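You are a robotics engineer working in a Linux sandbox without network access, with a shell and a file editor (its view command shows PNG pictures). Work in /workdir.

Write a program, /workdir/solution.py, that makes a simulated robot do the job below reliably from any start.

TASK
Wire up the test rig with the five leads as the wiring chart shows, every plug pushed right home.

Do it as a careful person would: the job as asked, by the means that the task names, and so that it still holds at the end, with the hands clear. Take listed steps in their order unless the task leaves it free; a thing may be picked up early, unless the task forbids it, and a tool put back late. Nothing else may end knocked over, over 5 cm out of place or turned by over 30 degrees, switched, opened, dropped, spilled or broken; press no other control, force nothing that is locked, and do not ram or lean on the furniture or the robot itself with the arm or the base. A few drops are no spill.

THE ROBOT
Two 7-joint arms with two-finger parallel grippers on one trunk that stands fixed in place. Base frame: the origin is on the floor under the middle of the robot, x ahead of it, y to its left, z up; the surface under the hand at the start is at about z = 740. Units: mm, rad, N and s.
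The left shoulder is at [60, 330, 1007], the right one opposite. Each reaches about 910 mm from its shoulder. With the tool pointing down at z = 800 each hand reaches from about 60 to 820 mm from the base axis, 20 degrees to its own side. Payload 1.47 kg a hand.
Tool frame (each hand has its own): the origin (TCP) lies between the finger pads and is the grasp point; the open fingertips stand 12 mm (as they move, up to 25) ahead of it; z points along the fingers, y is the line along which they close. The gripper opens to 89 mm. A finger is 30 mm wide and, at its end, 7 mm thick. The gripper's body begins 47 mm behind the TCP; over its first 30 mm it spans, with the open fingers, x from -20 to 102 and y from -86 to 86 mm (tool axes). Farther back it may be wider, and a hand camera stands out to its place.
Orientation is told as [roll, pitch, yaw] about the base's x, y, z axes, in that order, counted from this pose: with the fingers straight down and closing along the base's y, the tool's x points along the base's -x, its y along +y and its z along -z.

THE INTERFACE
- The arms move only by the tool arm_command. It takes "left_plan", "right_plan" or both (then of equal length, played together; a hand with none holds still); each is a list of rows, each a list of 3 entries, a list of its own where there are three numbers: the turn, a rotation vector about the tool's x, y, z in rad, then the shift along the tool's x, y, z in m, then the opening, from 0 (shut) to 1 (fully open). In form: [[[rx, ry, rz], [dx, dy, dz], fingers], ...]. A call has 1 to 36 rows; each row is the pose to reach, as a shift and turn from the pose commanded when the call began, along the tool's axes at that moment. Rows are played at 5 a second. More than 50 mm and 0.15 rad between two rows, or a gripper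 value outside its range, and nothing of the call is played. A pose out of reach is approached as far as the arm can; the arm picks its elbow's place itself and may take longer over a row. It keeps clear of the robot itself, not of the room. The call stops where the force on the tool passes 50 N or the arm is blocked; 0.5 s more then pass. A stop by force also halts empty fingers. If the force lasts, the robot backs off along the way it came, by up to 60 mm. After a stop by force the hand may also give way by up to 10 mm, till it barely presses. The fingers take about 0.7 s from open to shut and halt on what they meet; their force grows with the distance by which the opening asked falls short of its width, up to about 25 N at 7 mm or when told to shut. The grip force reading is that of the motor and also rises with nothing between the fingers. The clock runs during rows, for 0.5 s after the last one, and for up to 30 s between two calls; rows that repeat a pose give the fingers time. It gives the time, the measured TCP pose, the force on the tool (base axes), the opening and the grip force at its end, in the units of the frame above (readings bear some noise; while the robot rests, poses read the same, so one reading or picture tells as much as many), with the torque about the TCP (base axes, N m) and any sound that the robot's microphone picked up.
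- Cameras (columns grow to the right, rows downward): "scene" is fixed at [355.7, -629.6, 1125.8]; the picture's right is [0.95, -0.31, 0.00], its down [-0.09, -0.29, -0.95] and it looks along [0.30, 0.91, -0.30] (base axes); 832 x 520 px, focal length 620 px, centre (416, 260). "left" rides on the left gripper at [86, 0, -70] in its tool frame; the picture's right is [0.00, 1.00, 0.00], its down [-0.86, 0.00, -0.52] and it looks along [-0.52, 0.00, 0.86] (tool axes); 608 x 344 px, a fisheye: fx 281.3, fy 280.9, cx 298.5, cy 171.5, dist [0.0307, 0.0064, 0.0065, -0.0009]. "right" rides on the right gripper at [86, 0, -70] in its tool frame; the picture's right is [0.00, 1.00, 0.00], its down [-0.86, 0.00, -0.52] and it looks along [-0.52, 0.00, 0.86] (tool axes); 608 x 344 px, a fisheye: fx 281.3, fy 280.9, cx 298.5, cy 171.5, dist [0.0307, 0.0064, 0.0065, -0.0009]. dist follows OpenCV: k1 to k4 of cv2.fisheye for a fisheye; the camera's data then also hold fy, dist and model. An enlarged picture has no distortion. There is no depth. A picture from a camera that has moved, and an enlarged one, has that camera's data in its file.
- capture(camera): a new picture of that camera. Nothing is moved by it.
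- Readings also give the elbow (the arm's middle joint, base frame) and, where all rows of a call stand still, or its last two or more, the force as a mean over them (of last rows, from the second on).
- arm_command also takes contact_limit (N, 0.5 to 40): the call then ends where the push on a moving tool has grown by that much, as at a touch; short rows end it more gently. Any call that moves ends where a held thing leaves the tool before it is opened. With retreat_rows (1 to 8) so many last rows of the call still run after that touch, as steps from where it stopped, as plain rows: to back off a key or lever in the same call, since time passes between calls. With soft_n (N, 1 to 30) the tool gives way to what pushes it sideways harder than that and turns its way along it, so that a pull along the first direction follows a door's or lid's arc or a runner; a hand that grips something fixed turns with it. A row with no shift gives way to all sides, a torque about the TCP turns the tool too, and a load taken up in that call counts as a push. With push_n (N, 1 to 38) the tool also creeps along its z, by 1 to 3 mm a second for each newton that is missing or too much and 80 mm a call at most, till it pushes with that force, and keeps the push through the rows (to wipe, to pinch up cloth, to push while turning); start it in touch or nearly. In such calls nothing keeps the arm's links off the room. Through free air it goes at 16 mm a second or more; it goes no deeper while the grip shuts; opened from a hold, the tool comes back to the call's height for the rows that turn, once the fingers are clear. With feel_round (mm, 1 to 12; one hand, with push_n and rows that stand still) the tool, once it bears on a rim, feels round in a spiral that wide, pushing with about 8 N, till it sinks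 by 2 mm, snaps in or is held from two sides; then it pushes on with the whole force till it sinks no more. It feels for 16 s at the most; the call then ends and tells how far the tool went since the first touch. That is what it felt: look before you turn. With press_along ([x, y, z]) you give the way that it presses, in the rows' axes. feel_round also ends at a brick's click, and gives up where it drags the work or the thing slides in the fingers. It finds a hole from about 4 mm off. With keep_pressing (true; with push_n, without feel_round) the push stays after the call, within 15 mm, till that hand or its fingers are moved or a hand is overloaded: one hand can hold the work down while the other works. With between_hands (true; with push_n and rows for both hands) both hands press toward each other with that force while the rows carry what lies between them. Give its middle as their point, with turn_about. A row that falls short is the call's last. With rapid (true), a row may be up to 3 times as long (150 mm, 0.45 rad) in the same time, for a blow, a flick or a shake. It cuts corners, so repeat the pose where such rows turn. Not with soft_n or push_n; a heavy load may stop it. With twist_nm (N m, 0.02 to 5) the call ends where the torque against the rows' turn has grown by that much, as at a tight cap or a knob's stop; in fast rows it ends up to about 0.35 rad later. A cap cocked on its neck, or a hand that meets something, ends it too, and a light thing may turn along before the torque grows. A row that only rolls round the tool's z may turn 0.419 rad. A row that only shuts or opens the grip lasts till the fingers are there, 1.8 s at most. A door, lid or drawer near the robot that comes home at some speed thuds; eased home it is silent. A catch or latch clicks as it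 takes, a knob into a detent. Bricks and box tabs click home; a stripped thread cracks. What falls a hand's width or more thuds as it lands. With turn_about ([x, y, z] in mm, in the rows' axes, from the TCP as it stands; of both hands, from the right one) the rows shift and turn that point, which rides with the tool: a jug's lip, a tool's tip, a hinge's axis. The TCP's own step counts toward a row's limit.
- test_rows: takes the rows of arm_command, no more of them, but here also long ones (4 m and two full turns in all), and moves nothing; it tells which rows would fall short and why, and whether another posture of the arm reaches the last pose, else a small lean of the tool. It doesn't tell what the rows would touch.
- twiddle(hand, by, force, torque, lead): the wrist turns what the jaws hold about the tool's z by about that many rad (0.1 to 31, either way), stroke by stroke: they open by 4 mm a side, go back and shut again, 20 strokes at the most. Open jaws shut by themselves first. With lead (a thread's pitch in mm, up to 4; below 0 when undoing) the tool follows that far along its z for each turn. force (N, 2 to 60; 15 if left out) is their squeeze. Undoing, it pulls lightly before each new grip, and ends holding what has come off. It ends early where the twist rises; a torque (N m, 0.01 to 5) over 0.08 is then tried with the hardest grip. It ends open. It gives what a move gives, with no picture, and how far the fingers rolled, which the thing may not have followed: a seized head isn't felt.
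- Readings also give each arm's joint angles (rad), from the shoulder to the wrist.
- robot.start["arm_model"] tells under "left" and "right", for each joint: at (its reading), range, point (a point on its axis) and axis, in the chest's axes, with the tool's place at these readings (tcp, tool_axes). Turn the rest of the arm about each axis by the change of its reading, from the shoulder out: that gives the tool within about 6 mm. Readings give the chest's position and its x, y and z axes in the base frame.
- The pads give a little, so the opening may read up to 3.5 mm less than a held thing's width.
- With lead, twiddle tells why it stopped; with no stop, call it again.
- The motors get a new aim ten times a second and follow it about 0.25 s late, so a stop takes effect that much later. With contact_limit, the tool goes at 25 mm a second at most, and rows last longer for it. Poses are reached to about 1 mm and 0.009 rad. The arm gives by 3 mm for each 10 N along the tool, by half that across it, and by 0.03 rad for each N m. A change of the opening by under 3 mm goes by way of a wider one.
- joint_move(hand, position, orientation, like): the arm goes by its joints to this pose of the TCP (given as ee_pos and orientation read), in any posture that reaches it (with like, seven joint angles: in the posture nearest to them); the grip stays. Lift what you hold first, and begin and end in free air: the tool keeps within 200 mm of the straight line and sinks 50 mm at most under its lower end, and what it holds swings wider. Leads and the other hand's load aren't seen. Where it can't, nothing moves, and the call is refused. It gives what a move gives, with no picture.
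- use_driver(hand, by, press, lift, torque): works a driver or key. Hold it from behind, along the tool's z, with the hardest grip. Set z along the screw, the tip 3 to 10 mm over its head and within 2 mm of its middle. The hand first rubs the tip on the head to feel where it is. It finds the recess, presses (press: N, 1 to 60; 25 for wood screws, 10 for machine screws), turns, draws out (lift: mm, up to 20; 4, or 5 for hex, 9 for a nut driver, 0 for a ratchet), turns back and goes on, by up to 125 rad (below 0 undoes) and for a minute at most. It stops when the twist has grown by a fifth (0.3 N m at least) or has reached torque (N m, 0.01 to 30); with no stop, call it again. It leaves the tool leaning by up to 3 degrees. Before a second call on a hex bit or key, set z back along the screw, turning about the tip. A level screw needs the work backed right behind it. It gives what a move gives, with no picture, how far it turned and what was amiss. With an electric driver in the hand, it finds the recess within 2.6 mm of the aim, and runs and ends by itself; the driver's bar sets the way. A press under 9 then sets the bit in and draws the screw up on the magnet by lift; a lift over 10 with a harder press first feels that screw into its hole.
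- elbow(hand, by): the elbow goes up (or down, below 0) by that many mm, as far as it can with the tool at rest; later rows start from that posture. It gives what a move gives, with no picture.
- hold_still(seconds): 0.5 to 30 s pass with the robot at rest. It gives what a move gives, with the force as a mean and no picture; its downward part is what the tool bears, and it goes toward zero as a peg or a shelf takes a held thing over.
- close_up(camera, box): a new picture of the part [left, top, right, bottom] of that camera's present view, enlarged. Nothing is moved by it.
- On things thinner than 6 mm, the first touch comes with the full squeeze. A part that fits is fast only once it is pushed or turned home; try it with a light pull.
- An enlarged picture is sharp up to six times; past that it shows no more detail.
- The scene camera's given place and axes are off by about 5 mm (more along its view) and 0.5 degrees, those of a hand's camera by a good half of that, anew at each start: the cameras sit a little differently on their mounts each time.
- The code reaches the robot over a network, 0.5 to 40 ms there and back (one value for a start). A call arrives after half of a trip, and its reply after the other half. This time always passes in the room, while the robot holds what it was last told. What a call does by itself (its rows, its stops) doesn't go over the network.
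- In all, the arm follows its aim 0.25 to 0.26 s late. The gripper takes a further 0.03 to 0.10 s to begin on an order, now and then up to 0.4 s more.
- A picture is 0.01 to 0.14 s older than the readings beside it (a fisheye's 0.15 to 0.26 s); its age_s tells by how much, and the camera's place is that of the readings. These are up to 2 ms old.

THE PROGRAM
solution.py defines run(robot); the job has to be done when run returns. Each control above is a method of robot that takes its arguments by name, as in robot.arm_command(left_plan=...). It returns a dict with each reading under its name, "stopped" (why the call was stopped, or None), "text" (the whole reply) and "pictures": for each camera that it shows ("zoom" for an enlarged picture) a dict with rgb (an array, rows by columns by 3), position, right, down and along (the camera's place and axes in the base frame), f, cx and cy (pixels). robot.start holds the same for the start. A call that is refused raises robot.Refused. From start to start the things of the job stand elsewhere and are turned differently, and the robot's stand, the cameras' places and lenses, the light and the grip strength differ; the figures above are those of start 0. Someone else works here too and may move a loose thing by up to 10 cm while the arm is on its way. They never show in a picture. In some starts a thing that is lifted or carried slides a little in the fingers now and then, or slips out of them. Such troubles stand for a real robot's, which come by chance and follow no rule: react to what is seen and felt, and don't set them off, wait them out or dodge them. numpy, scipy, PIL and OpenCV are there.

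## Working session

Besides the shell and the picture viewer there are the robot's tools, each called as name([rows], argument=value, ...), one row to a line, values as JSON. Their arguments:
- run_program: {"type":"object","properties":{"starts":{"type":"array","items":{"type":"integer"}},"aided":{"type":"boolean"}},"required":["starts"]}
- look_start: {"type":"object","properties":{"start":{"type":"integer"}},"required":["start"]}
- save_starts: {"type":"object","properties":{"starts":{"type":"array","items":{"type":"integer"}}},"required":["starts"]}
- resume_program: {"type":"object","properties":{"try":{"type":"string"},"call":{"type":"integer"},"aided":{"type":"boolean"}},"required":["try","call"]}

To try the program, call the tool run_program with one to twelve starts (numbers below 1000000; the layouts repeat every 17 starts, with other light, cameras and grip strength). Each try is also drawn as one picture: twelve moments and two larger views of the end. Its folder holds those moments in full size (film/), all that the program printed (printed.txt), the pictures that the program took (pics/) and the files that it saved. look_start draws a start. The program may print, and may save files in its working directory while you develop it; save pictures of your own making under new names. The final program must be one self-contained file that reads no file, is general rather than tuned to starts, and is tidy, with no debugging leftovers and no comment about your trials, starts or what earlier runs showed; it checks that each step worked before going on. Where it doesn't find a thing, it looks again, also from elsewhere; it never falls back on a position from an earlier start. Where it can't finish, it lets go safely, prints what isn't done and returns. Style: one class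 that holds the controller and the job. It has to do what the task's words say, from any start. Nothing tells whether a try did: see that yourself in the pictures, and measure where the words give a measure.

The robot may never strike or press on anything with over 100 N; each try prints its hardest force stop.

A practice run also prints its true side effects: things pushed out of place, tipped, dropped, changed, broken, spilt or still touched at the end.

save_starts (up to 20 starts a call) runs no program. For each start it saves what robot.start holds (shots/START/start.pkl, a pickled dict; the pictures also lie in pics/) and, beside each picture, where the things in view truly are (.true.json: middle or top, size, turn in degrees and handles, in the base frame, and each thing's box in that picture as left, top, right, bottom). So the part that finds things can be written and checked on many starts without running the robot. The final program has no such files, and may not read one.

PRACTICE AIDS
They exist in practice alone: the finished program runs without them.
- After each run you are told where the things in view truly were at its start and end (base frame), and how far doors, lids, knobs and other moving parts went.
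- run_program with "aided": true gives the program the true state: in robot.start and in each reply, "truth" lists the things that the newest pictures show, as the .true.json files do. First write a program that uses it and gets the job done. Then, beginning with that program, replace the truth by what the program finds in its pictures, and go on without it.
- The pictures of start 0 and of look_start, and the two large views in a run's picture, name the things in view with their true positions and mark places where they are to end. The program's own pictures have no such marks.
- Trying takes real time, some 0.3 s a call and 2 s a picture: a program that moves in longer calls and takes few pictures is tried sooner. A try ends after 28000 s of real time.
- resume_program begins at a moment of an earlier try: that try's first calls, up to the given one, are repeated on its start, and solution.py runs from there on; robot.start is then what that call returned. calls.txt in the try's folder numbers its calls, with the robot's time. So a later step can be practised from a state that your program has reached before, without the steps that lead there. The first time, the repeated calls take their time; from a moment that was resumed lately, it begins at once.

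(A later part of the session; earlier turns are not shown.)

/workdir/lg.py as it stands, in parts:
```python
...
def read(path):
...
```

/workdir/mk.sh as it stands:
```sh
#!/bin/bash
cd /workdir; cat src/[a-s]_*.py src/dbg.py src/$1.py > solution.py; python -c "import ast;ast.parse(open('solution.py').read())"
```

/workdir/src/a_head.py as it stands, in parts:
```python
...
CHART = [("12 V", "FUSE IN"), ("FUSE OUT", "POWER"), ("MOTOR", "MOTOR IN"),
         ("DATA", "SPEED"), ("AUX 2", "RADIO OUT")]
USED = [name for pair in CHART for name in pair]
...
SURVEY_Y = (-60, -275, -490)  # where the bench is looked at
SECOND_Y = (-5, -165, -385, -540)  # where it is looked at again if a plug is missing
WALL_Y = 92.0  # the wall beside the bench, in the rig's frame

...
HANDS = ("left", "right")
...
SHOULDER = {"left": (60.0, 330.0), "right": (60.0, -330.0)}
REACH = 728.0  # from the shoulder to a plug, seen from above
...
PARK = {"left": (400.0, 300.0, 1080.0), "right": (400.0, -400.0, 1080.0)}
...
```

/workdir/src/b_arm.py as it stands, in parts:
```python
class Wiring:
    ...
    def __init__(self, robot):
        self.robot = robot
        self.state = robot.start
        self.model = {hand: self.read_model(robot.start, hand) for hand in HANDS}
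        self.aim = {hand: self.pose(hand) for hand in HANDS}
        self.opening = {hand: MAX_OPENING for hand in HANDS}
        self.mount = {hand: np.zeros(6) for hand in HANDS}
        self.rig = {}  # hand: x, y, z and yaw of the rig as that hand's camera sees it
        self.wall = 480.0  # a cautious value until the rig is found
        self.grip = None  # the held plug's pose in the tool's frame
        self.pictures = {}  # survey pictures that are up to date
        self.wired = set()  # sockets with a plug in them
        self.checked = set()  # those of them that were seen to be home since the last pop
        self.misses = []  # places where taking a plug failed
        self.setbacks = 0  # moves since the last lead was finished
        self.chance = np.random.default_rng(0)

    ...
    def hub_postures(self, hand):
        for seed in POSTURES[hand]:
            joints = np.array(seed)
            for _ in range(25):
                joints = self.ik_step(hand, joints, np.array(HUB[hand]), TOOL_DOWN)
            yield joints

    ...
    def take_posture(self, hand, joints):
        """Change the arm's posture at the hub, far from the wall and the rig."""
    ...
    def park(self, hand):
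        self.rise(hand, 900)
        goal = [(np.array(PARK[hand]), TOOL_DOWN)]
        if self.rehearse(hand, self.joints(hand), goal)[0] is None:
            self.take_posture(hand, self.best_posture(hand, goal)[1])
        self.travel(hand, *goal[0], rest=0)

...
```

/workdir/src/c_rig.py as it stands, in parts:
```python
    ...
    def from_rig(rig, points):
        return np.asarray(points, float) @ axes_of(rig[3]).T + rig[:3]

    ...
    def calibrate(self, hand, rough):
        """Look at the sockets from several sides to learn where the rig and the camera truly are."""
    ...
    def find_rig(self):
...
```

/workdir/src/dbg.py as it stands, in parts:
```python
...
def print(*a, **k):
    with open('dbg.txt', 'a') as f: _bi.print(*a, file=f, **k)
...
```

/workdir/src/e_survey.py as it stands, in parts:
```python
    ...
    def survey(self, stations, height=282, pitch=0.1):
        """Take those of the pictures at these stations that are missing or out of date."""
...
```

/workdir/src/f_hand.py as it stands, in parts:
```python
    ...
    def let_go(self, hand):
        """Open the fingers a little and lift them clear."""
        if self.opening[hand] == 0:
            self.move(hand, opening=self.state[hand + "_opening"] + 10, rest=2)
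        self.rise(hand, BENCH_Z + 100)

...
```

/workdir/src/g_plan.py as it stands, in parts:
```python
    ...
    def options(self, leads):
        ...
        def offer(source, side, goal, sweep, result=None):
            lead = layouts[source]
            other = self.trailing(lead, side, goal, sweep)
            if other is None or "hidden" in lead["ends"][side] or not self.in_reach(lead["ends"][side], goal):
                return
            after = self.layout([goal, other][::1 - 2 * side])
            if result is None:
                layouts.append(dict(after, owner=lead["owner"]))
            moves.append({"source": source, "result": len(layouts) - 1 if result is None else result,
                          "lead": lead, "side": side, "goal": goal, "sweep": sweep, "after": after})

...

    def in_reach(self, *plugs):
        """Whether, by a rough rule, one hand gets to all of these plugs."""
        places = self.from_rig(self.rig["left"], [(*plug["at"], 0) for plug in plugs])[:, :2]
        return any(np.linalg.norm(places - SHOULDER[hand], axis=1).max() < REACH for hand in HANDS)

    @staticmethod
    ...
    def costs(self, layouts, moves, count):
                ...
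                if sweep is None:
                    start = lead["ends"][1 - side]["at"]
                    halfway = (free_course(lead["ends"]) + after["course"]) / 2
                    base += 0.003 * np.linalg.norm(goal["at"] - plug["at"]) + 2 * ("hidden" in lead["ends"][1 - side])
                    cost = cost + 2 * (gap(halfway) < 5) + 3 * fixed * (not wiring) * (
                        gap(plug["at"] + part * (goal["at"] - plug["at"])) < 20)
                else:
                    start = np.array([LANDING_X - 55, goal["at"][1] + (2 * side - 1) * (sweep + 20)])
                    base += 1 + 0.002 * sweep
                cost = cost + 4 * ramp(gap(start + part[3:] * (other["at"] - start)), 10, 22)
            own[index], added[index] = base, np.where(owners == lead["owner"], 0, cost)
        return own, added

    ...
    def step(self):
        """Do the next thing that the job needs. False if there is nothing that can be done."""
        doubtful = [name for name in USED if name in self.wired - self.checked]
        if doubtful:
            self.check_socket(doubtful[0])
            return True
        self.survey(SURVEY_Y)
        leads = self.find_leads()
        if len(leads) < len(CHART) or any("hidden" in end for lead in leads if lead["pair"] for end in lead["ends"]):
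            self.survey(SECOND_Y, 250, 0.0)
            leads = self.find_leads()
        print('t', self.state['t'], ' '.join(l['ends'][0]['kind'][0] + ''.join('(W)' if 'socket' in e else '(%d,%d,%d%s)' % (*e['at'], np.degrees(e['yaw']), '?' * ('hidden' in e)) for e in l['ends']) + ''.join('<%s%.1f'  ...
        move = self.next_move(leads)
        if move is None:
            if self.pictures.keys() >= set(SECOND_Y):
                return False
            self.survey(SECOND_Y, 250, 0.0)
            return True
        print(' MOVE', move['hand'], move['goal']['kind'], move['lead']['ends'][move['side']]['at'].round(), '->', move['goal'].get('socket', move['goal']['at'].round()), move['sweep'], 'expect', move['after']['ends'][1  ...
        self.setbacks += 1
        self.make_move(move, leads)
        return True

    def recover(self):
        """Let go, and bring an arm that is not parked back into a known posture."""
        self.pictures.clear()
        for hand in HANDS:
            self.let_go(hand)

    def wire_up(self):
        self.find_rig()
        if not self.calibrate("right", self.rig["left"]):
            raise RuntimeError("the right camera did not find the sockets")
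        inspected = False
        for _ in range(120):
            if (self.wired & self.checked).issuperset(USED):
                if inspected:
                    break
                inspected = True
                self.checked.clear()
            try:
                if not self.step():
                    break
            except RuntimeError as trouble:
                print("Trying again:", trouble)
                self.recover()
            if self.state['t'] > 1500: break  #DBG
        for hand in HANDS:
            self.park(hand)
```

```bash
cd /workdir; cat src/c_rig.py; cat t9.py; cat sh.sh; cat mo.py; cat off.py; ls runs | tail -30
```

```text
    # ---------------------------------------------------------------- finding the rig

    @staticmethod
    def from_rig(rig, points):
        return np.asarray(points, float) @ axes_of(rig[3]).T + rig[:3]

    @staticmethod
    def to_rig(rig, points):
        return (np.asarray(points, float) - rig[:3]) @ axes_of(rig[3])

    def spot_rig(self, view):
        """The rig's rough pose, from its red, green and purple modules; None if not in view."""
        red, green, blue = np.moveaxis(cv2.GaussianBlur(view["rgb"], (0, 0), 1.0) + 3, -1, 0)
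        modules = [((red > 1.7 * green) & (red > 1.7 * blue), -170, -80),
                   ((green > 1.2 * red) & (green > 1.12 * blue), -524, -392),
                   ((blue > 1.3 * green) & (red > 1.08 * green), -586, -538)]

        def scores(poses):
            total = []
            for mask, low, high in modules:
                across = np.linspace(low + 4, high - 4, 5)
                on = [(x, y, z) for y in across for x, z in ((0, 10), (0, 20), (3, 56), (60, 56))]
                off = ([(-12, y, 0) for y in across] + [(85, y, 56) for y in across]
                       + [(x, y, 56) for x in (10, 30, 50) for y in (low - 8, high + 8)])
                local = np.array(on + off, float)
                cos, sin = np.cos(poses[:, 2:]), np.sin(poses[:, 2:])
                points = np.stack([poses[:, :1] + cos * local[:, 0] - sin * local[:, 1],
                                   poses[:, 1:2] + sin * local[:, 0] + cos * local[:, 1],
                                   BENCH_Z + local[:, 2] + 0 * cos], axis=-1)
                pixels = project(view, points)
                hits = sample(mask.astype(np.float32), pixels) * inside(view, pixels)
                total.append(hits[:, :len(on)].mean(axis=1) - hits[:, len(on):].mean(axis=1))
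            return np.mean(total, axis=0)

        best, span = np.array([630.0, 420.0, 0.0]), np.array([200.0, 180.0, 0.3])
        for counts in ((41, 37, 13), (15, 15, 15)):
            grid = [np.linspace(-1, 1, count) for count in counts]
            poses = best + span * np.array(list(itertools.product(*grid)))
            values = scores(poses)
            best, span = poses[values > values.max() - 0.02].mean(axis=0), np.array([14, 14, 0.06])
        return np.array([best[0], best[1], BENCH_Z, best[2]]) if values.max() > 0.45 else None

    def rim_image(self, view, rig, name, half, step):
        """The rig's face round a socket, seen square on, bright where it has the rim's colour."""
        y, kind = SOCKETS[name]
        across, up = np.meshgrid(np.arange(-half[0], half[0] + step / 2, step),
                                 np.arange(-half[1], half[1] + step / 2, step))
        local = np.stack([0 * up, y + across, SOCKET_HEIGHT + up], axis=-1)
        patch = sample(view["rgb"], project(view, self.from_rig(rig, local)))
        red, green, blue = np.moveaxis(patch, -1, 0)
        return {"power": green - blue / 2, "motor": red - blue, "signal": patch.min(axis=-1)}[kind]

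    def find_sockets(self, view, rig, reach, names=SOCKETS):
        """{name: pixel of its middle} of the sockets found within `reach` of their expected places."""
        step, matches = 0.25, {}
        for name in names:
            y, kind = SOCKETS[name]
            if inside(view, project(view, self.from_rig(rig, (0, y, SOCKET_HEIGHT))), 10):
                width, height = (2 * round(size / step / 2) + 1 for size in RIM[kind])
                ring = np.pad(np.pad(np.zeros((height - 22, width - 22)), 11, constant_values=1), 6)
                half = [reach + step * (size // 2) for size in ring.shape[::-1]]
                matches[name] = cv2.matchTemplate(self.rim_image(view, rig, name, half, step),
                                                  ring.astype(np.float32), cv2.TM_CCOEFF_NORMED)
        if not matches:
            return {}
        near = np.ones((25, 25), np.uint8)
        together = sum(np.maximum(cv2.dilate(match, near), 0) ** 4 for match in matches.values())
        row, column = np.argwhere(together >= together.max() - 1e-6).mean(axis=0)
        found = {}
        for name, match in matches.items():
            rows, columns = np.indices(match.shape)
            match = np.where(np.hypot(rows - row, columns - column) < 30, match, 0)
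            if match.max() > 0.72:
                up, across = np.array(np.unravel_index(match.argmax(), match.shape)) * step - reach
                shifted = np.r_[self.from_rig(rig, (0, across, up)), rig[3]]
                middle = self.rim_middle(view, shifted, name)
                if middle is not None:
                    found[name] = project(view, middle)
        return found

    def rim_middle(self, view, rig, name):
        """A socket's middle, from the four outer edges of its rim; None unless all are there."""
        y, kind = SOCKETS[name]
        size, step = np.array(RIM[kind]), 0.05
        half = np.round(size / 2 + 3)
        corners = [(0, y + a * (size[0] / 2 + 1), SOCKET_HEIGHT + b * (size[1] / 2 + 1))
                   for a in (-1, 1) for b in (-1, 1)]
        if not inside(view, project(view, self.from_rig(rig, corners))).all():
            return None
        image = self.rim_image(view, rig, name, half, step)
        middle = []
        for axis in (0, 1):
            places = np.arange(image.shape[1 - axis]) * step - half[axis]
            band = np.abs(np.arange(image.shape[axis]) * step - half[1 - axis]) < 0.3 * size[1 - axis]
            slope = gaussian_filter1d(np.compress(band, image, axis).mean(axis=axis), 3, order=1)
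            edges = []
            for side in (-1, 1):
                rise = np.where(np.abs(places - side * size[axis] / 2) < 1.5, -side * slope, 0)
                weight = np.maximum(rise - 0.4 * rise.max(), 0)
                if rise.max() <= 0:
                    return None
                edges.append(weight @ places / weight.sum())
            if abs(edges[1] - edges[0] - size[axis]) > 0.1 * size[axis]:
                return None
            middle.append(np.mean(edges))
        return self.from_rig(rig, (0, y + middle[0], SOCKET_HEIGHT + middle[1]))

    def adjust(self, hand, sightings, rough):
        """Fit the camera's mount error and the rig's pose to the sightings; the rms miss in mm."""
        def misses(values):
            parts = [values[:3] / 3, values[3:6] / 0.01, (values[6:] - rough) / (20, 20, 0.5, 0.05)]
            for raw, found in sightings:
                view = remounted(raw, values[:6])
                points = self.from_rig(values[6:], [(0, SOCKETS[name][0], SOCKET_HEIGHT) for name in found])
                scale = np.linalg.norm(points - view["position"], axis=1)[:, None] / view["f"]
                parts.append(((project(view, points) - list(found.values())) * scale / 0.15).ravel())
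            return np.concatenate(parts)

        fit = least_squares(misses, np.r_[self.mount[hand], self.rig[hand]], loss="soft_l1", f_scale=2.0,
                            x_scale=[1, 1, 1, 0.005, 0.005, 0.005, 1, 1, 1, 0.005])
        self.mount[hand], self.rig[hand] = fit.x[:6], fit.x[6:]
        return 0.15 * np.sqrt(np.mean(fit.fun[10:] ** 2))

    def calibrate(self, hand, rough):
        """Look at the sockets from several sides to learn where the rig and the camera truly are."""
        middle = {"left": -250, "right": -510}[hand]
        stances = [(0, 210, 0.0, -0.3), (-70, 150, -0.35, -0.05), (70, 150, 0.35, -0.05),
                   (0, 125, 0.0, -0.5), (130 if hand == "left" else 40, 190, 0.0, -0.2),
                   (-30, 170, 0.2, -0.35), (30, 170, -0.2, -0.15)]
        self.rig[hand], sightings = rough, []
        for aside, distance, yaw, pitch in stances:
            rig = self.rig[hand]
            yaw *= -1 if hand == "left" else 1
            axes = tool_axes(rig[3] + yaw, pitch)
            target = self.from_rig(rig, (0, middle + aside, SOCKET_HEIGHT))
            position = target - axes @ (CAMERA_MOUNT + distance * np.array([-0.48, 0, 0.877]))
            position[2] = max(position[2], BENCH_Z + 120)
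            try:
                view = self.look_from(hand, position, axes, (168, 40, 428, 300), MAX_OPENING)
            except RuntimeError:
                continue
            found = self.find_sockets(view, rig, 10 if sightings else 20)
            if len(found) >= 2:
                sightings.append((view["raw"], found))
                miss = self.adjust(hand, sightings, rough)
                if len(sightings) >= 5 and miss < 0.4:
                    return True
        return len(sightings) >= 3 and miss < 0.5

    def find_rig(self):
        for position, pitch in (((430, 180, 1100), -0.25), ((500, 120, 1120), -0.3), ((380, 240, 1080), -0.2)):
            view = self.look_from("left", np.array(position, float), tool_axes(0, pitch),
                                  (60, 0, 540, 344), MAX_OPENING)
            rough = self.spot_rig(view)
            if rough is not None and self.calibrate("left", rough):
                self.wall = self.from_rig(self.rig["left"], (0, WALL_Y, 0))[1]
                return
        raise RuntimeError("the test rig was not found")

from off import *
import sys, time, builtins
print=builtins.print
def setup(run,k=0):
    log=[d for d in read('runs/'+run) if 'survey' in d['tag']][k:k+3]; W.pictures={}; W.wired=set(); W.rig['left']=W.rig['right']=log[0]['rig']; W.wall=log[0]['rig'][1]+92
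    for d in log:
        y=W.to_rig(d['rig'],d['raw']['tcp'])[1]; y=min(SURVEY_Y,key=lambda s:abs(s-y)); v=view_of(d)
        W.pictures[y]=dict(maps=W.colour_maps(v,d['rig'],3),plugs=W.find_plugs(v,d['rig'],y))
    return W.find_leads()
def show(leads): return ' '.join(l['ends'][0]['kind'][0] + ''.join('(W)' if 'socket' in e else '(%d,%d,%d%s)' % (*e['at'], np.degrees(e['yaw']), '?' * ('hidden' in e)) for e in l['ends']) + ''.join('<%s%.1f' % (leads[u]['ends'][0]['kind'][0], w) for u, w in l['under'].items() if w) for l in leads if not l['done'])
if __name__=='__main__':
  for run in sys.argv[1:]:
    leads=setup(run); print(run,show(leads))
    for _ in range(9):
        t0=time.time(); m=W.next_move(leads)
        if m is None: break
        print(' MOVE', m['hand'], m['goal']['kind'], m['lead']['ends'][m['side']]['at'].round(), '->', m['goal'].get('socket', m['goal']['at'].round()), m['sweep'], 'expect', m['after']['ends'][1 - m['side']]['at'].round(), round(time.time()-t0,1))
        i=m['source']
        if 'socket' in m['goal']: leads[i]=W.layout([seated(n) for n in m['after']['pair']]); W.wired|=set(m['after']['pair'])
        else: leads[i]=m['after']
        for l in leads: l['under'].pop(i,None)
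#!/bin/bash
grep -v '\[look\|  jobs\|   enter\|   home\|heard: snap\|   grip' runs/$1/dbg.txt | sed -e "s/arm_command \['stopped in row \([0-9]*\) .*the force on the tool changed.*/touch r\1/" -e 's/ 0.0 None//' | tr '\n' '|' | sed -e 's/|t /\nt /g' -e 's/  */ /g' | cut -c1-${2:-260}
"""mo.py RUN t1 t2 ... : rectified survey mosaics at the given times; or lN for look N"""
import sys
from off import *
def mosaic_rgb(log,t,z=5,s=1.0):
    last={}
    for d in log:
        if 'survey' in d['tag'] and d['t']<=t+0.01:
            y=W.to_rig(d['rig'],d['raw']['tcp'])[1]; last[min(SURVEY_Y,key=lambda s:abs(s-y))/50]=d
    g=W.bench_grid(z); out=np.zeros(g.shape,np.float32); best=np.full(g.shape[:2],1e9)
    for y,d in last.items():
        v=view_of(d); p=project(v,W.from_rig(d['rig'],g)); im=sample(v['rgb'],p); ok=inside(v,p)
        c=np.where(ok,np.abs(g[...,1]-y*50),2e9); m=c<best; out[m]=im[m]; best[m]=c[m]
    out=out[::-1,::-1][:300]*min(1.6,130/np.median(out[120:330,150:700]))
    out=np.clip(out,0,255).astype(np.uint8).copy()
    for y in range(-700,101,100): cv2.putText(out,str(y),(MAP_Y[1]-y-12,296),0,0.35,(255,255,255))
    for x in range(-250,0,50): cv2.putText(out,str(x),(0,MAP_X[1]-x+4),0,0.35,(255,255,255))
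    cv2.putText(out,'t%d'%t,(740,20),0,0.6,(255,255,255))
    return out[:,:780] if s==1 else cv2.resize(out[:,:780],None,fx=s,fy=s,interpolation=cv2.INTER_AREA)
if __name__=='__main__':
    ims=[];run=None
    for a in sys.argv[1:]:
        if '_start' in a: log=read('runs/'+a)
        elif a[0]=='l':
            im=log[int(a[1:])]['raw']['rgb']; ims.append(cv2.resize(im*min(1.6,130/np.median(im)),(390,390),interpolation=cv2.INTER_AREA))
        else: ims.append(mosaic_rgb(log,float(a)))
    save('tmp/mo.png',montage(ims,2 if ims[0].shape[1]>500 else 4))
import glob, numpy as np, cv2, pickle
from lg import *
np.set_printoptions(precision=2, suppress=True, linewidth=170)
src=''.join(open(f).read() for f in sorted(glob.glob('/workdir/src/[a-z]_*.py')) if not f.split('/')[-1].startswith(('t_','dbg')))
exec(compile(src,'sol','exec'))
class FakeRobot:
    start=pickle.load(open('/workdir/shots/0/start.pkl','rb'))
W=Wiring(FakeRobot())
KIND={'yellow':'power','orange':'motor','white':'signal'}
def view_of(d): return dict(remounted(d['raw'],d['mount']),raw=d['raw'])
def true_pose(t):
    k=KIND[t['name'].split()[0]]; yaw=np.radians(t['yaw']+90); R=axes_of(yaw)
    o=np.array(t['centre'])+R[:,0]*((PLUG[k][0][0]-PLUG[k][1][0])/2); o[2]=740+PLUG[k][0][2]/2
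    return k,o,R
RUNS=['008_start0','008_start5','009_start1','009_start2','009_start3','009_start6','009_start7','009_start8','009_start9','009_start11']
def draw(v,W,z=1):
    im=np.clip(v['rgb'],0,255).astype(np.uint8).copy()
    e,p,w,m,n=W.dbg
    for a,b,c,d in zip(e,p,w,m):
        cv2.circle(im,tuple((a*16).astype(int).tolist()),20,(0,255,0) if abs(d)<2*n else (255,0,255),-1,cv2.LINE_AA,4)
    return im
002_start1
003_start0
004_start0
005_start0
006_start0
007_start0
008_start0
008_start5
009_start1
009_start11
009_start2
009_start3
009_start6
009_start7
009_start8
009_start9
012_start0
013_start2
014_start1
015_start0
015_start2
015_start3
015_start4
015_start5
015_start6
015_start7
015_start8
016_start4
```

```bash
cd /workdir; python - <<'E'
import re
p='src/g_plan.py'; s=open(p).read()
s=s.replace('''            if other is None or "hidden" in lead["ends"][side] or not self.in_reach(lead["ends"][side], goal):
                return
''','''            if (other is None or "hidden" in lead["ends"][side] or not self.in_reach(lead["ends"][side], goal)
                    or not all(MAT_Y[0] < end["at"][1] < MAT_Y[1] for end in (goal, other))):
                return
''')
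s=s.replace('''    def in_reach(self, *plugs):
        """Whether, by a rough rule, one hand gets to all of these plugs."""
        places = self.from_rig(self.rig["left"], [(*plug["at"], 0) for plug in plugs])[:, :2]
        return any(np.linalg.norm(places - SHOULDER[hand], axis=1).max() < REACH for hand in HANDS)
''','''    def in_reach(self, plug, goal):
        """Whether, by a rough rule, one hand gets from a plug to the goal."""
        places = self.from_rig(self.rig["left"], [(*plug["at"], 0), (*goal["at"], 0)])[:, :2]
        by_wall = max(plug["at"][1], goal["at"][1]) > -125 and min(plug["at"][1], goal["at"][1]) < -340
        return not by_wall and any(np.linalg.norm(places - SHOULDER[hand], axis=1).max() < REACH for hand in HANDS)
''')
s=s.replace("base += 1 + 0.002 * sweep","base += 1 + 0.002 * (sweep + abs(goal[\"at\"][1] - plug[\"at\"][1]))")
open(p,'w').write(s)
p='src/a_head.py'; s=open(p).read()
s=s.replace('''WALL_Y = 92.0''','''MAT_Y = (-610, 25)  # where plugs may be put down
WALL_Y = 92.0''')
open(p,'w').write(s)
E
python t9.py 015_start0 014_start1 015_start2 015_start3 015_start4 015_start5 015_start6 015_start7 015_start8
```

```text
015_start0 p(-112,-390,25)(-85,-448,25) p(-67,-10,5)(-60,-74,6) s(-57,-272,-31)(-90,-326,-31) s(-65,-555,16)(-47,-616,16) m(-59,-112,-2)(-62,-176,-1)
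  plan 4.5 MOVE right signal [ -66. -555.] -> AUX 2 0.0 expect [ -53. -556.] 2.0
  plan 3.3 MOVE left signal [ -57. -272.] -> DATA 0.0 expect [ -53. -348.] 1.0
  plan 2.2 MOVE left motor [ -62. -176.] -> MOTOR IN None expect [ -48. -232.] 0.7
  plan 1.7 MOVE left power [ -85. -448.] -> POWER 0.0 expect [ -53. -152.] 0.5
  plan 0.2 MOVE left power [-68. -11.] -> 12 V None expect [-49. -87.] 0.2
014_start1 s(-140,-237,29)(-108,-292,29) p(-121,20,27)(-91,-36,27) s(-125,-527,20)(-102,-587,20) p(-109,-371,28)(-78,-427,28) m(-95,-113,9)(-83,-176,10)
  plan 7.9 MOVE left power [ -78. -427.] -> [-125. -427.] None expect [-121. -371.] 1.3
  plan 5.7 MOVE left signal [-140. -237.] -> DATA 0.0 expect [ -53. -348.] 1.3
  plan 4.5 MOVE left motor [ -84. -176.] -> MOTOR IN None expect [ -72. -232.] 1.0
  plan 3.7 MOVE left power [-125. -427.] -> POWER 0.0 expect [ -53. -152.] 0.7
  plan 2.2 MOVE left power [-92. -37.] -> FUSE IN 0.0 expect [-53. -48.] 0.4
  plan 1.1 MOVE right signal [-103. -587.] -> RADIO OUT 0.0 expect [ -53. -506.] 0.4
015_start2 s(-89,-285,4)(-90,-345,7) s(-59,-535,1)(-58,-600,0) p(-93,-390,-12)(-105,-452,-12) p(-45,43,-16)(-64,-17,-16) m(-129,-141,19)(-108,-201,19)
  plan 7.5 MOVE left signal [ -90. -286.] -> DATA 0.0 expect [ -53. -348.] 1.5
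  plan 6.4 MOVE left motor [-108. -202.] -> MOTOR IN None expect [ -94. -232.] 0.8
  plan 5.3 MOVE left power [-106. -452.] -> POWER 0.0 expect [ -53. -152.] 0.6
  plan 2.3 MOVE left power [-64. -17.] -> FUSE IN 0.0 expect [-53. -48.] 0.3
  plan 1.1 MOVE right signal [ -60. -536.] -> AUX 2 0.0 expect [ -53. -556.] 0.3
015_start3 p(-116,-395,18)(-95,-455,18) s(-151,-466,16)(-134,-528,16)<p1.0 s(-44,-260,-24)(-71,-319,-24) p(-115,17,-10)(-127,-45,-10) m(-64,-144,-20)(-86,-204,-20)
  plan 5.4 MOVE left power [-127.  -45.] -> FUSE IN 0.0 expect [-53. -48.] 1.8
  plan 4.2 MOVE left signal [ -45. -261.] -> DATA 0.0 expect [ -53. -348.] 1.4
  plan 3.1 MOVE left motor [ -87. -204.] -> MOTOR IN None expect [ -51. -232.] 0.7
  plan 2.5 MOVE left power [ -96. -456.] -> POWER 0.0 expect [ -53. -152.] 0.5
  plan 1.0 MOVE right signal [-134. -528.] -> RADIO OUT None expect [-108. -440.] 0.3
015_start4 p(-159,-36,17)(-140,-97,17) s(-81,-252,5)(-75,-316,5) s(-154,-488,-10)(-165,-552,-10) p(-66,-392,-8)(-76,-456,-8) m(-126,-146,25)(-99,-204,25)
  plan 6.8 MOVE right signal [-154. -489.] -> AUX 2 None expect [-113. -590.] 2.1
  plan 6.1 MOVE left power [ -67. -393.] -> [-190. -393.] None expect [-158. -456.] 1.4
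  plan 3.7 MOVE left signal [ -75. -317.] -> SPEED None expect [ -62. -294.] 1.4
  plan 3.3 MOVE left motor [ -99. -205.] -> MOTOR IN None expect [ -91. -232.] 1.0
  plan 2.3 MOVE left power [-190. -393.] -> FUSE OUT 0.0 expect [ -53. -202.] 0.8
  plan 0.8 MOVE left power [-141.  -98.] -> FUSE IN None expect [-113.    0.] 0.4
015_start5 s(-128,-255,6)(-121,-319,6) p(-150,-95,4)(-145,-158,4) s(-130,-403,-26)(-158,-460,-26)<p1.0 p(-44,-354,-13)(-59,-416,-13) m(-64,-121,-2)(-66,-185,-1)<p1.0
  plan 12.0 MOVE left power [-151.  -95.] -> 12 V 0.0 expect [-53. -56.] 1.5
  plan 7.6 MOVE left motor [ -66. -185.] -> [-190. -185.] None expect [-155. -122.] 1.0
  plan 5.2 MOVE left signal [-129. -256.] -> AUX 2 0.0 expect [ -53. -556.] 1.1
  plan 3.6 MOVE left power [ -45. -355.] -> FUSE OUT None expect [ -48. -268.] 0.8
  plan 2.9 MOVE left motor [-155. -122.] -> MOTOR 0.0 expect [ -53. -306.] 0.4
  plan 1.6 MOVE left signal [-130. -403.] -> DATA 110.0 expect [ -86. -406.] 0.3
015_start6 s(-87,-477,11)(-74,-540,11) p(-124,-368,11)(-111,-430,11) s(-43,-136,2)(-41,-198,1)<m1.0 p(-120,-8,24)(-95,-62,29)<m0.5 m(-97,-121,-14)(-129,-184,-19)<p0.5
  plan 12.9 MOVE left power [-125. -368.] -> [-190. -288.] None expect [-168. -410.] 1.3
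  plan 10.4 MOVE left motor [ -98. -122.] -> MOTOR 0.0 expect [ -53. -306.] 1.5
  plan 3.6 MOVE left signal [ -44. -136.] -> DATA 110.0 expect [ -86. -406.] 1.3
  plan 1.8 MOVE left power [-190. -288.] -> FUSE OUT 0.0 expect [ -53. -202.] 1.1
  plan 0.5 MOVE left power [-120.   -8.] -> 12 V None expect [-72. -83.] 0.4
  plan 0.2 MOVE right signal [ -75. -541.] -> RADIO OUT None expect [ -66. -459.] 0.3
015_start7 p(-117,-366,-20)(-139,-426,-20) s(-63,-452,-8)(-73,-515,-8) s(-39,-182,-10)(-50,-246,-10)<m1.0 p(-80,-15,27)(-50,-72,28) m(-150,-129,13)(-135,-192,12)
  plan 8.3 MOVE left power [-50. -72.] -> FUSE IN None expect [-62.   1.] 1.9
  plan 8.0 MOVE left motor [-150. -130.] -> MOTOR 0.0 expect [ -53. -306.] 1.4
  plan 5.6 MOVE right signal [ -73. -516.] -> RADIO OUT None expect [ -51. -440.] 1.0
  plan 5.3 MOVE left power [-140. -427.] -> [-190. -427.] None expect [-170. -366.] 0.6
  plan 3.1 MOVE left signal [ -39. -183.] -> DATA 110.0 expect [ -86. -406.] 0.7
  plan 1.4 MOVE left power [-190. -427.] -> POWER 0.0 expect [ -53. -152.] 0.3
015_start8 p(-119,-358,-30)(-151,-413,-30) s(-122,-514,-33)(-158,-568,-33) s(-50,-192,-17)(-69,-253,-17) p(-43,42,-28)(-74,-13,-28) m(-119,-109,-11)(-132,-171,-11)
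  plan 6.7 MOVE left power [-119. -358.] -> [-190. -278.] None expect [-179. -400.] 1.2
  plan 4.3 MOVE left signal [ -70. -253.] -> SPEED None expect [ -42. -294.] 1.4
  plan 3.7  plan 4.5  plan 5.5 MOVE left motor [-119. -109.] -> [ -65. -109.] None expect [-114. -188.] 1.5
  plan 3.3  plan 4.5  plan 5.4 MOVE left motor [ -65. -109.] -> [ -65. -149.] None expect [-102. -204.] 1.8
  plan 3.2 MOVE left motor [-102. -204.] -> MOTOR IN None expect [ -52. -232.] 1.0
  plan 2.7 MOVE left power [-74. -14.] -> POWER None expect [-38. -86.] 0.8
  plan 2.0 MOVE left power [-190. -278.] -> 12 V 0.0 expect [-53. -56.] 0.7
  plan 0.4 MOVE right signal [-158. -568.] -> RADIO OUT None expect [ -89. -488.] 0.3
```

```bash
cd /workdir; python - <<'E'
p='src/g_plan.py'; s=open(p).read()
i=s.index('    def recover(self):')
s=s[:i]+'''    def recover(self):
        """Let go, and bring an arm that is not parked back into a known posture."""
        self.pictures.clear()
        for hand in HANDS:
            self.let_go(hand)
            if np.linalg.norm(self.aim[hand][0] - PARK[hand]) > 20:
                self.take_posture(hand, next(self.hub_postures(hand)))
                self.park(hand)

    def attempt(self, action):
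        """Run an action. Gives what it gives, or None if it met with trouble."""
        try:
            return action()
        except (RuntimeError, self.robot.Refused) as trouble:
            print("Trouble:", trouble)
            return None

    def wire_up(self):
        for _ in range(150):
            going = self.attempt(self.step)
            if going is None:
                self.attempt(self.recover)
            elif not going:
                break
            if self.state['t'] > 1500: break  #DBG
        for hand in HANDS:
            self.attempt(lambda: self.let_go(hand))
            self.attempt(lambda: self.park(hand))
        missing = [" - ".join(pair) for pair in CHART if not (self.wired & self.checked).issuperset(pair)]
        print("Not done: " + ", ".join(missing) if missing else "All five leads are wired and seen to be home.")
'''
s=s.replace('''        """Do the next thing that the job needs. False if there is nothing that can be done."""
        doubtful''','''        """Do the next thing that the job needs. False if there is nothing more that can be done."""
        if not self.calibrated:
            self.find_rig()
        if self.wired.issuperset(USED) and not self.inspected:
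            self.inspected = True
            self.checked.clear()
        doubtful''')
s=s.replace('''            return True
        self.survey(SURVEY_Y)
''','''            return True
        if self.wired.issuperset(USED):
            return False
        self.inspected = False
        self.survey(SURVEY_Y)
''')
open(p,'w').write(s)
p='src/c_rig.py'; s=open(p).read()
s=s.replace('''                self.wall = self.from_rig(self.rig["left"], (0, WALL_Y, 0))[1]
                return
''','''                self.wall = self.from_rig(self.rig["left"], (0, WALL_Y, 0))[1]
                self.calibrated = self.calibrate("right", self.rig["left"])
                if self.calibrated:
                    return
''')
open(p,'w').write(s)
p='src/b_arm.py'; s=open(p).read()
s=s.replace('''        self.wall = 480.0''','''        self.calibrated = False
        self.wall = 480.0''')
s=s.replace('''        self.misses = []''','''        self.inspected = False  # whether the last look at all plugs has begun
        self.misses = []''')
open(p,'w').write(s)
E
./mk.sh t_run
```

```text
(no output)
```

run_program(starts=[0,3], aided=true)

```text
start 0: the program ran to its end; ended at 650 s after 364 calls; force stops 0; side effects: none; picture: runs/017_start0/film.png
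truly, at the start (base frame, mm): red power lead middle [555.0, 410.0, 743.0]; yellow power plug middle [639.0, 451.0, 746.0], turned -84.0 degrees; yellow power plug middle [646.0, 387.0, 746.0], turned -84.0 degrees; red power lead middle [528.0, 8.0, 743.0]; yellow power plug middle [594.0, 74.0, 746.0], turned -65.0 degrees; yellow power plug middle [621.0, 16.0, 746.0], turned -65.0 degrees; black motor lead middle [558.0, 320.0, 743.0]; orange motor plug middle [645.0, 349.0, 746.0], turned -92.0 degrees; orange motor plug middle [643.0, 285.0, 746.0], turned -92.0 degrees; blue signal lead middle [558.0, 205.0, 743.0]; white signal plug middle [648.0, 186.0, 746.0], turned -122.0 degrees; white signal plug middle [614.0, 132.0, 746.0], turned -122.0 degrees; blue signal lead middle [566.0, -148.0, 743.0]; white signal plug middle [640.0, -93.0, 746.0], turned -73.0 degrees; white signal plug middle [658.0, -154.0, 746.0], turned -73.0 degrees; flight controller middle [518.0, -260.0, 744.0], turned 0.0 degrees
truly, at the end (base frame, mm): red power lead middle [608.0, 409.0, 764.0]; yellow power plug middle [694.0, 461.0, 774.0], turned -90.0 degrees; yellow power plug middle [694.0, 357.0, 774.0], turned -90.0 degrees; red power lead middle [606.0, 284.0, 764.0]; yellow power plug middle [694.0, 315.0, 774.0], turned -90.0 degrees; yellow power plug middle [694.0, 253.0, 774.0], turned -90.0 degrees; black motor lead middle [608.0, 159.0, 765.0]; orange motor plug middle [692.0, 211.0, 774.0], turned -90.0 degrees; orange motor plug middle [692.0, 107.0, 774.0], turned -90.0 degrees; blue signal lead middle [610.0, 107.0, 764.0]; white signal plug middle [692.0, 169.0, 774.0], turned -90.0 degrees; white signal plug middle [692.0, 45.0, 774.0], turned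 -90.0 degrees; blue signal lead middle [606.0, -70.0, 764.0]; white signal plug middle [691.0, -39.0, 774.0], turned -90.0 degrees; white signal plug middle [691.0, -101.0, 774.0], turned -90.0 degrees; drone camera middle [515.0, -410.0, 751.0], turned 180.0 degrees
wired 10 looks 72

start 3: the program ran to its end; ended at 727 s after 401 calls; force stops 0; side effects: none; picture: runs/017_start3/film.png
truly, at the start (base frame, mm): red power lead middle [449.0, 461.0, 743.0]; yellow power plug middle [541.0, 477.0, 746.0], turned -100.0 degrees; yellow power plug middle [530.0, 414.0, 746.0], turned -100.0 degrees; red power lead middle [469.0, 6.0, 745.0]; yellow power plug middle [541.0, 68.0, 746.0], turned -71.0 degrees; yellow power plug middle [561.0, 7.0, 746.0], turned -71.0 degrees; black motor lead middle [499.0, 315.0, 743.0]; orange motor plug middle [591.0, 315.0, 746.0], turned -111.0 degrees; orange motor plug middle [568.0, 255.0, 746.0], turned -111.0 degrees; blue signal lead middle [519.0, 204.0, 743.0]; white signal plug middle [610.0, 198.0, 746.0], turned -114.0 degrees; white signal plug middle [584.0, 140.0, 746.0], turned -114.0 degrees; blue signal lead middle [429.0, -58.0, 743.0]; white signal plug middle [503.0, -4.0, 746.0], turned -74.0 degrees; white signal plug middle [521.0, -66.0, 746.0], turned -74.0 degrees; flight controller middle [468.0, -260.0, 744.0], turned 0.0 degrees
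truly, at the end (base frame, mm): red power lead middle [559.0, 409.0, 759.0]; yellow power plug middle [644.0, 461.0, 774.0], turned -90.0 degrees; yellow power plug middle [644.0, 357.0, 774.0], turned -90.0 degrees; red power lead middle [557.0, 280.0, 764.0]; yellow power plug middle [644.0, 315.0, 774.0], turned -90.0 degrees; yellow power plug middle [643.0, 253.0, 774.0], turned -90.0 degrees; black motor lead middle [558.0, 159.0, 766.0]; orange motor plug middle [642.0, 211.0, 774.0], turned -90.0 degrees; orange motor plug middle [641.0, 107.0, 774.0], turned -90.0 degrees; blue signal lead middle [560.0, 107.0, 764.0]; white signal plug middle [642.0, 169.0, 774.0], turned -90.0 degrees; white signal plug middle [642.0, 45.0, 774.0], turned -90.0 degrees; blue signal lead middle [556.0, -70.0, 764.0]; white signal plug middle [642.0, -39.0, 774.0], turned -90.0 degrees; white signal plug middle [641.0, -101.0, 774.0], turned -90.0 degrees; drone camera middle [465.0, -410.0, 751.0], turned 180.0 degrees
wired 10 looks 80
```

```bash
cd /workdir; ./sh.sh 017_start0 400; echo; ./sh.sh 017_start3 500
```

```text
t 107.0 p(-111,-389,25)(-84,-448,25) s(-56,-272,-31)(-90,-326,-31) p(-67,-10,5)(-60,-74,5) s(-64,-555,16)(-46,-616,16) m(-59,-112,-2)(-61,-176,-2)| plan 4.5 MOVE right signal [ -65. -555.] -> AUX 2 0.0 expect [ -53. -556.]| socket AUX 2 [-0.36 -0.02 0.02] 1.0
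t 164.1 s(W)(-49,-574,-16) p(-112,-389,25)(-84,-447,25) s(-56,-272,-31)(-90,-326,-31) p(-67,-10,5)(-60,-74,5) m(-59,-112,-2)(-61,-176,-2)| plan 3.4 MOVE right signal [ -50. -575.] -> RADIO OUT None expect [ -13. -500.]| socket RADIO OUT [-0.39 -0.09 0.07] 0.89
t 201.6 p(-112,-389,25)(-84,-448,25) s(-56,-272,-31)(-90,-326,-31) p(-67,-10,5)(-60,-74,5) m(-59,-112,-2)(-61,-176,-2)| plan 3.3 MOVE left signal [ -57. -272.] -> DATA 0.0 expect [ -53. -348.]| socket DATA [ 0.14 -1.22 0.03] 0.75
t 268.9 s(W)(-46,-362,-13) p(-112,-389,25)(-85,-447,25) p(-67,-10,5)(-60,-74,5) m(-59,-112,-2)(-61,-176,-1)| plan 3.3 MOVE left signal [ -47. -363.] -> SPEED None expect [ -13. -292.]| socket SPEED [-0.14 -0.5 0. ] 1.0
t 304.0 p(-111,-389,25)(-84,-447,25) p(-67,-10,5)(-60,-74,5) m(-59,-112,-2)(-61,-176,-1)| plan 2.2 MOVE left motor [ -62. -176.] -> MOTOR IN None expect [ -48. -232.]| socket MOTOR IN [-0.05 -0.12 0. ] 0.93
t 371.0 m(-91,-207,58)(W) p(-112,-390,25)(-84,-448,25) p(-67,-10,5)(-60,-74,5)| plan 2.4 MOVE left motor [ -91. -208.] -> MOTOR None expect [ -13. -354.]| socket MOTOR [-0.29 -0.18 0.02] 0.96
t 415.6 p(-112,-390,25)(-84,-448,25) p(-67,-10,5)(-60,-74,5)| plan 1.7 MOVE left power [ -85. -448.] -> POWER 0.0 expect [ -53. -152.]| socket POWER [-0.4 -0.1 0.02] 0.89
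t 485.4 p(-37,-138,6)(W) p(-67,-10,6)(-60,-74,5)| plan 0.2 MOVE left power [ -37. -139.] -> FUSE OUT None expect [ -13. -208.]| socket FUSE OUT [-0.16 0. 0.05] 0.96
t 527.2 p(-67,-10,5)(-60,-74,5)| plan 0.2 MOVE left power [-67. -11.] -> 12 V None expect [-49. -86.]| socket 12 V [-0.15 0.51 0.03] 0.99
t 555.1 p(W)(-57,-70,-15)| plan 0.0 MOVE left power [-57. -71.] -> FUSE IN None expect [-13. 0.]| socket FUSE IN [-0.34 0.09 0.01] 0.96| socket 12 V [-0.29 0.14 0.02] 0.97| socket FUSE IN [-0.29 0.06 -0.01] 0.9| socket FUSE OUT [-0.03 -0.36 0.03] 0.94| socket POWER [-0.2 -0.23 0.04] 0.96| socket MOTOR [-0.18 -0.28 0.07] 0.92| socket MOTOR IN [-0.01 -0.17 0.02] 0.93| socket DATA [ 0.15 -1.01 0.04] 

t 159.0 s(-43,-260,-24)(-70,-319,-24) p(-115,17,-10)(-126,-45,-10) p(-115,-395,18)(-95,-455,18) s(-151,-466,14)(-133,-528,15)<p1.0 m(-63,-145,-20)(-86,-204,-20)| plan 5.4 MOVE left power [-126. -46.] -> FUSE IN 0.0 expect [-53. -48.]| socket FUSE IN [-0.12 0.32 0.05] 1.0
t 213.5 p(-47,-28,14)(W) s(-43,-260,-24)(-70,-319,-24) p(-115,-395,18)(-95,-455,18) s(-151,-466,14)(-133,-528,15)<p1.0 m(-63,-145,-20)(-86,-204,-20)| plan 4.3 MOVE left power [-48. -28.] -> 12 V None expect [ -13. -104.]| socket 12 V [-0.24 0.19 0.07] 1.0
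t 244.9 s(-43,-260,-24)(-70,-319,-24) p(-115,-395,18)(-95,-455,18) s(-151,-466,14)(-133,-528,15)<p1.0 m(-63,-145,-20)(-86,-204,-20)| plan 4.2 MOVE left signal [ -44. -261.] -> DATA 0.0 expect [ -53. -348.]| socket DATA [-0.01 -0.08 0.07] 0.99
t 303.8 s(W)(-44,-361,-11) p(-115,-395,18)(-95,-456,18) s(-151,-466,15)(-133,-528,15)<p1.0 m(-63,-145,-20)(-86,-204,-20)| plan 4.1 MOVE left signal [ -45. -362.] -> SPEED None expect [ -13. -292.]| socket SPEED [-0.01 -0.35 0.05] 0.98
t 339.8 p(-115,-395,18)(-95,-456,18) s(-151,-466,15)(-134,-528,15)<p1.0 m(-63,-145,-20)(-86,-204,-20)| plan 3.1 MOVE left motor [ -86. -205.] -> MOTOR IN None expect [ -51. -232.]| socket MOTOR IN [ 0.29 -0.41 0.07] 1.0
t 406.4 m(-80,-209,53)(W) p(-115,-395,18)(-94,-456,18) s(-150,-466,14)(-133,-528,15)<p1.0| plan 3.1 MOVE left motor [ -81. -210.] -> MOTOR None expect [ -13. -354.]| socket MOTOR [-0.21 -0.55 0.1 ] 1.0
t 455.2 p(-115,-395,18)(-95,-456,18) s(-151,-466,15)(-133,-528,15)<p1.0| plan 2.5 MOVE left power [ -95. -456.] -> POWER 0.0 expect [ -53. -152.]| socket POWER [-0.59 -0.28 0.07] 1.0
t 525.4 p(-28,-160,-7)(W) s(-151,-466,15)(-133,-528,15)| plan 1.0 MOVE left power [ -28. -161.] -> FUSE OUT None expect [ -13. -208.]| socket FUSE OUT [-0.04 0.28 0.09] 1.0
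t 570.0 s(-151,-466,15)(-133,-528,15)| plan 1.0 MOVE right signal [-134. -529.] -> RADIO OUT None expect [-108. -440.]| socket RADIO OUT [-0.08 -0.04 0.03] 1.0
t 616.6 s(-134,-458,71)(W)| plan 1.3 MOVE left signal [-135. -459.] -> AUX 2 None expect [ -13. -562.]| socket AUX 2 [-0.03 -0.17 0.07] 1.0| socket 12 V [0.02 0.11 0.11] 0.99| socket FUSE IN [-0.04 0.2 0.04] 0.99| socket FUSE OUT [-0.01 0.17 0.08] 0.99| socket POWER [-0.12 -0.51 0.07] 1.0| socket MOTOR [-0.01 -0.22 0.13] 1.0| socket MOTOR IN [-0.01 -0.54 0.05] 1.0| socket DATA [-0.04 -0.76 0.02] 0.99| socket SPEED [ 0.06 -0.31 0.05] 1.0| socket AUX 2 [-0.64 -0.07 0.01] 0.99| socket RADIO OUT [-0
```

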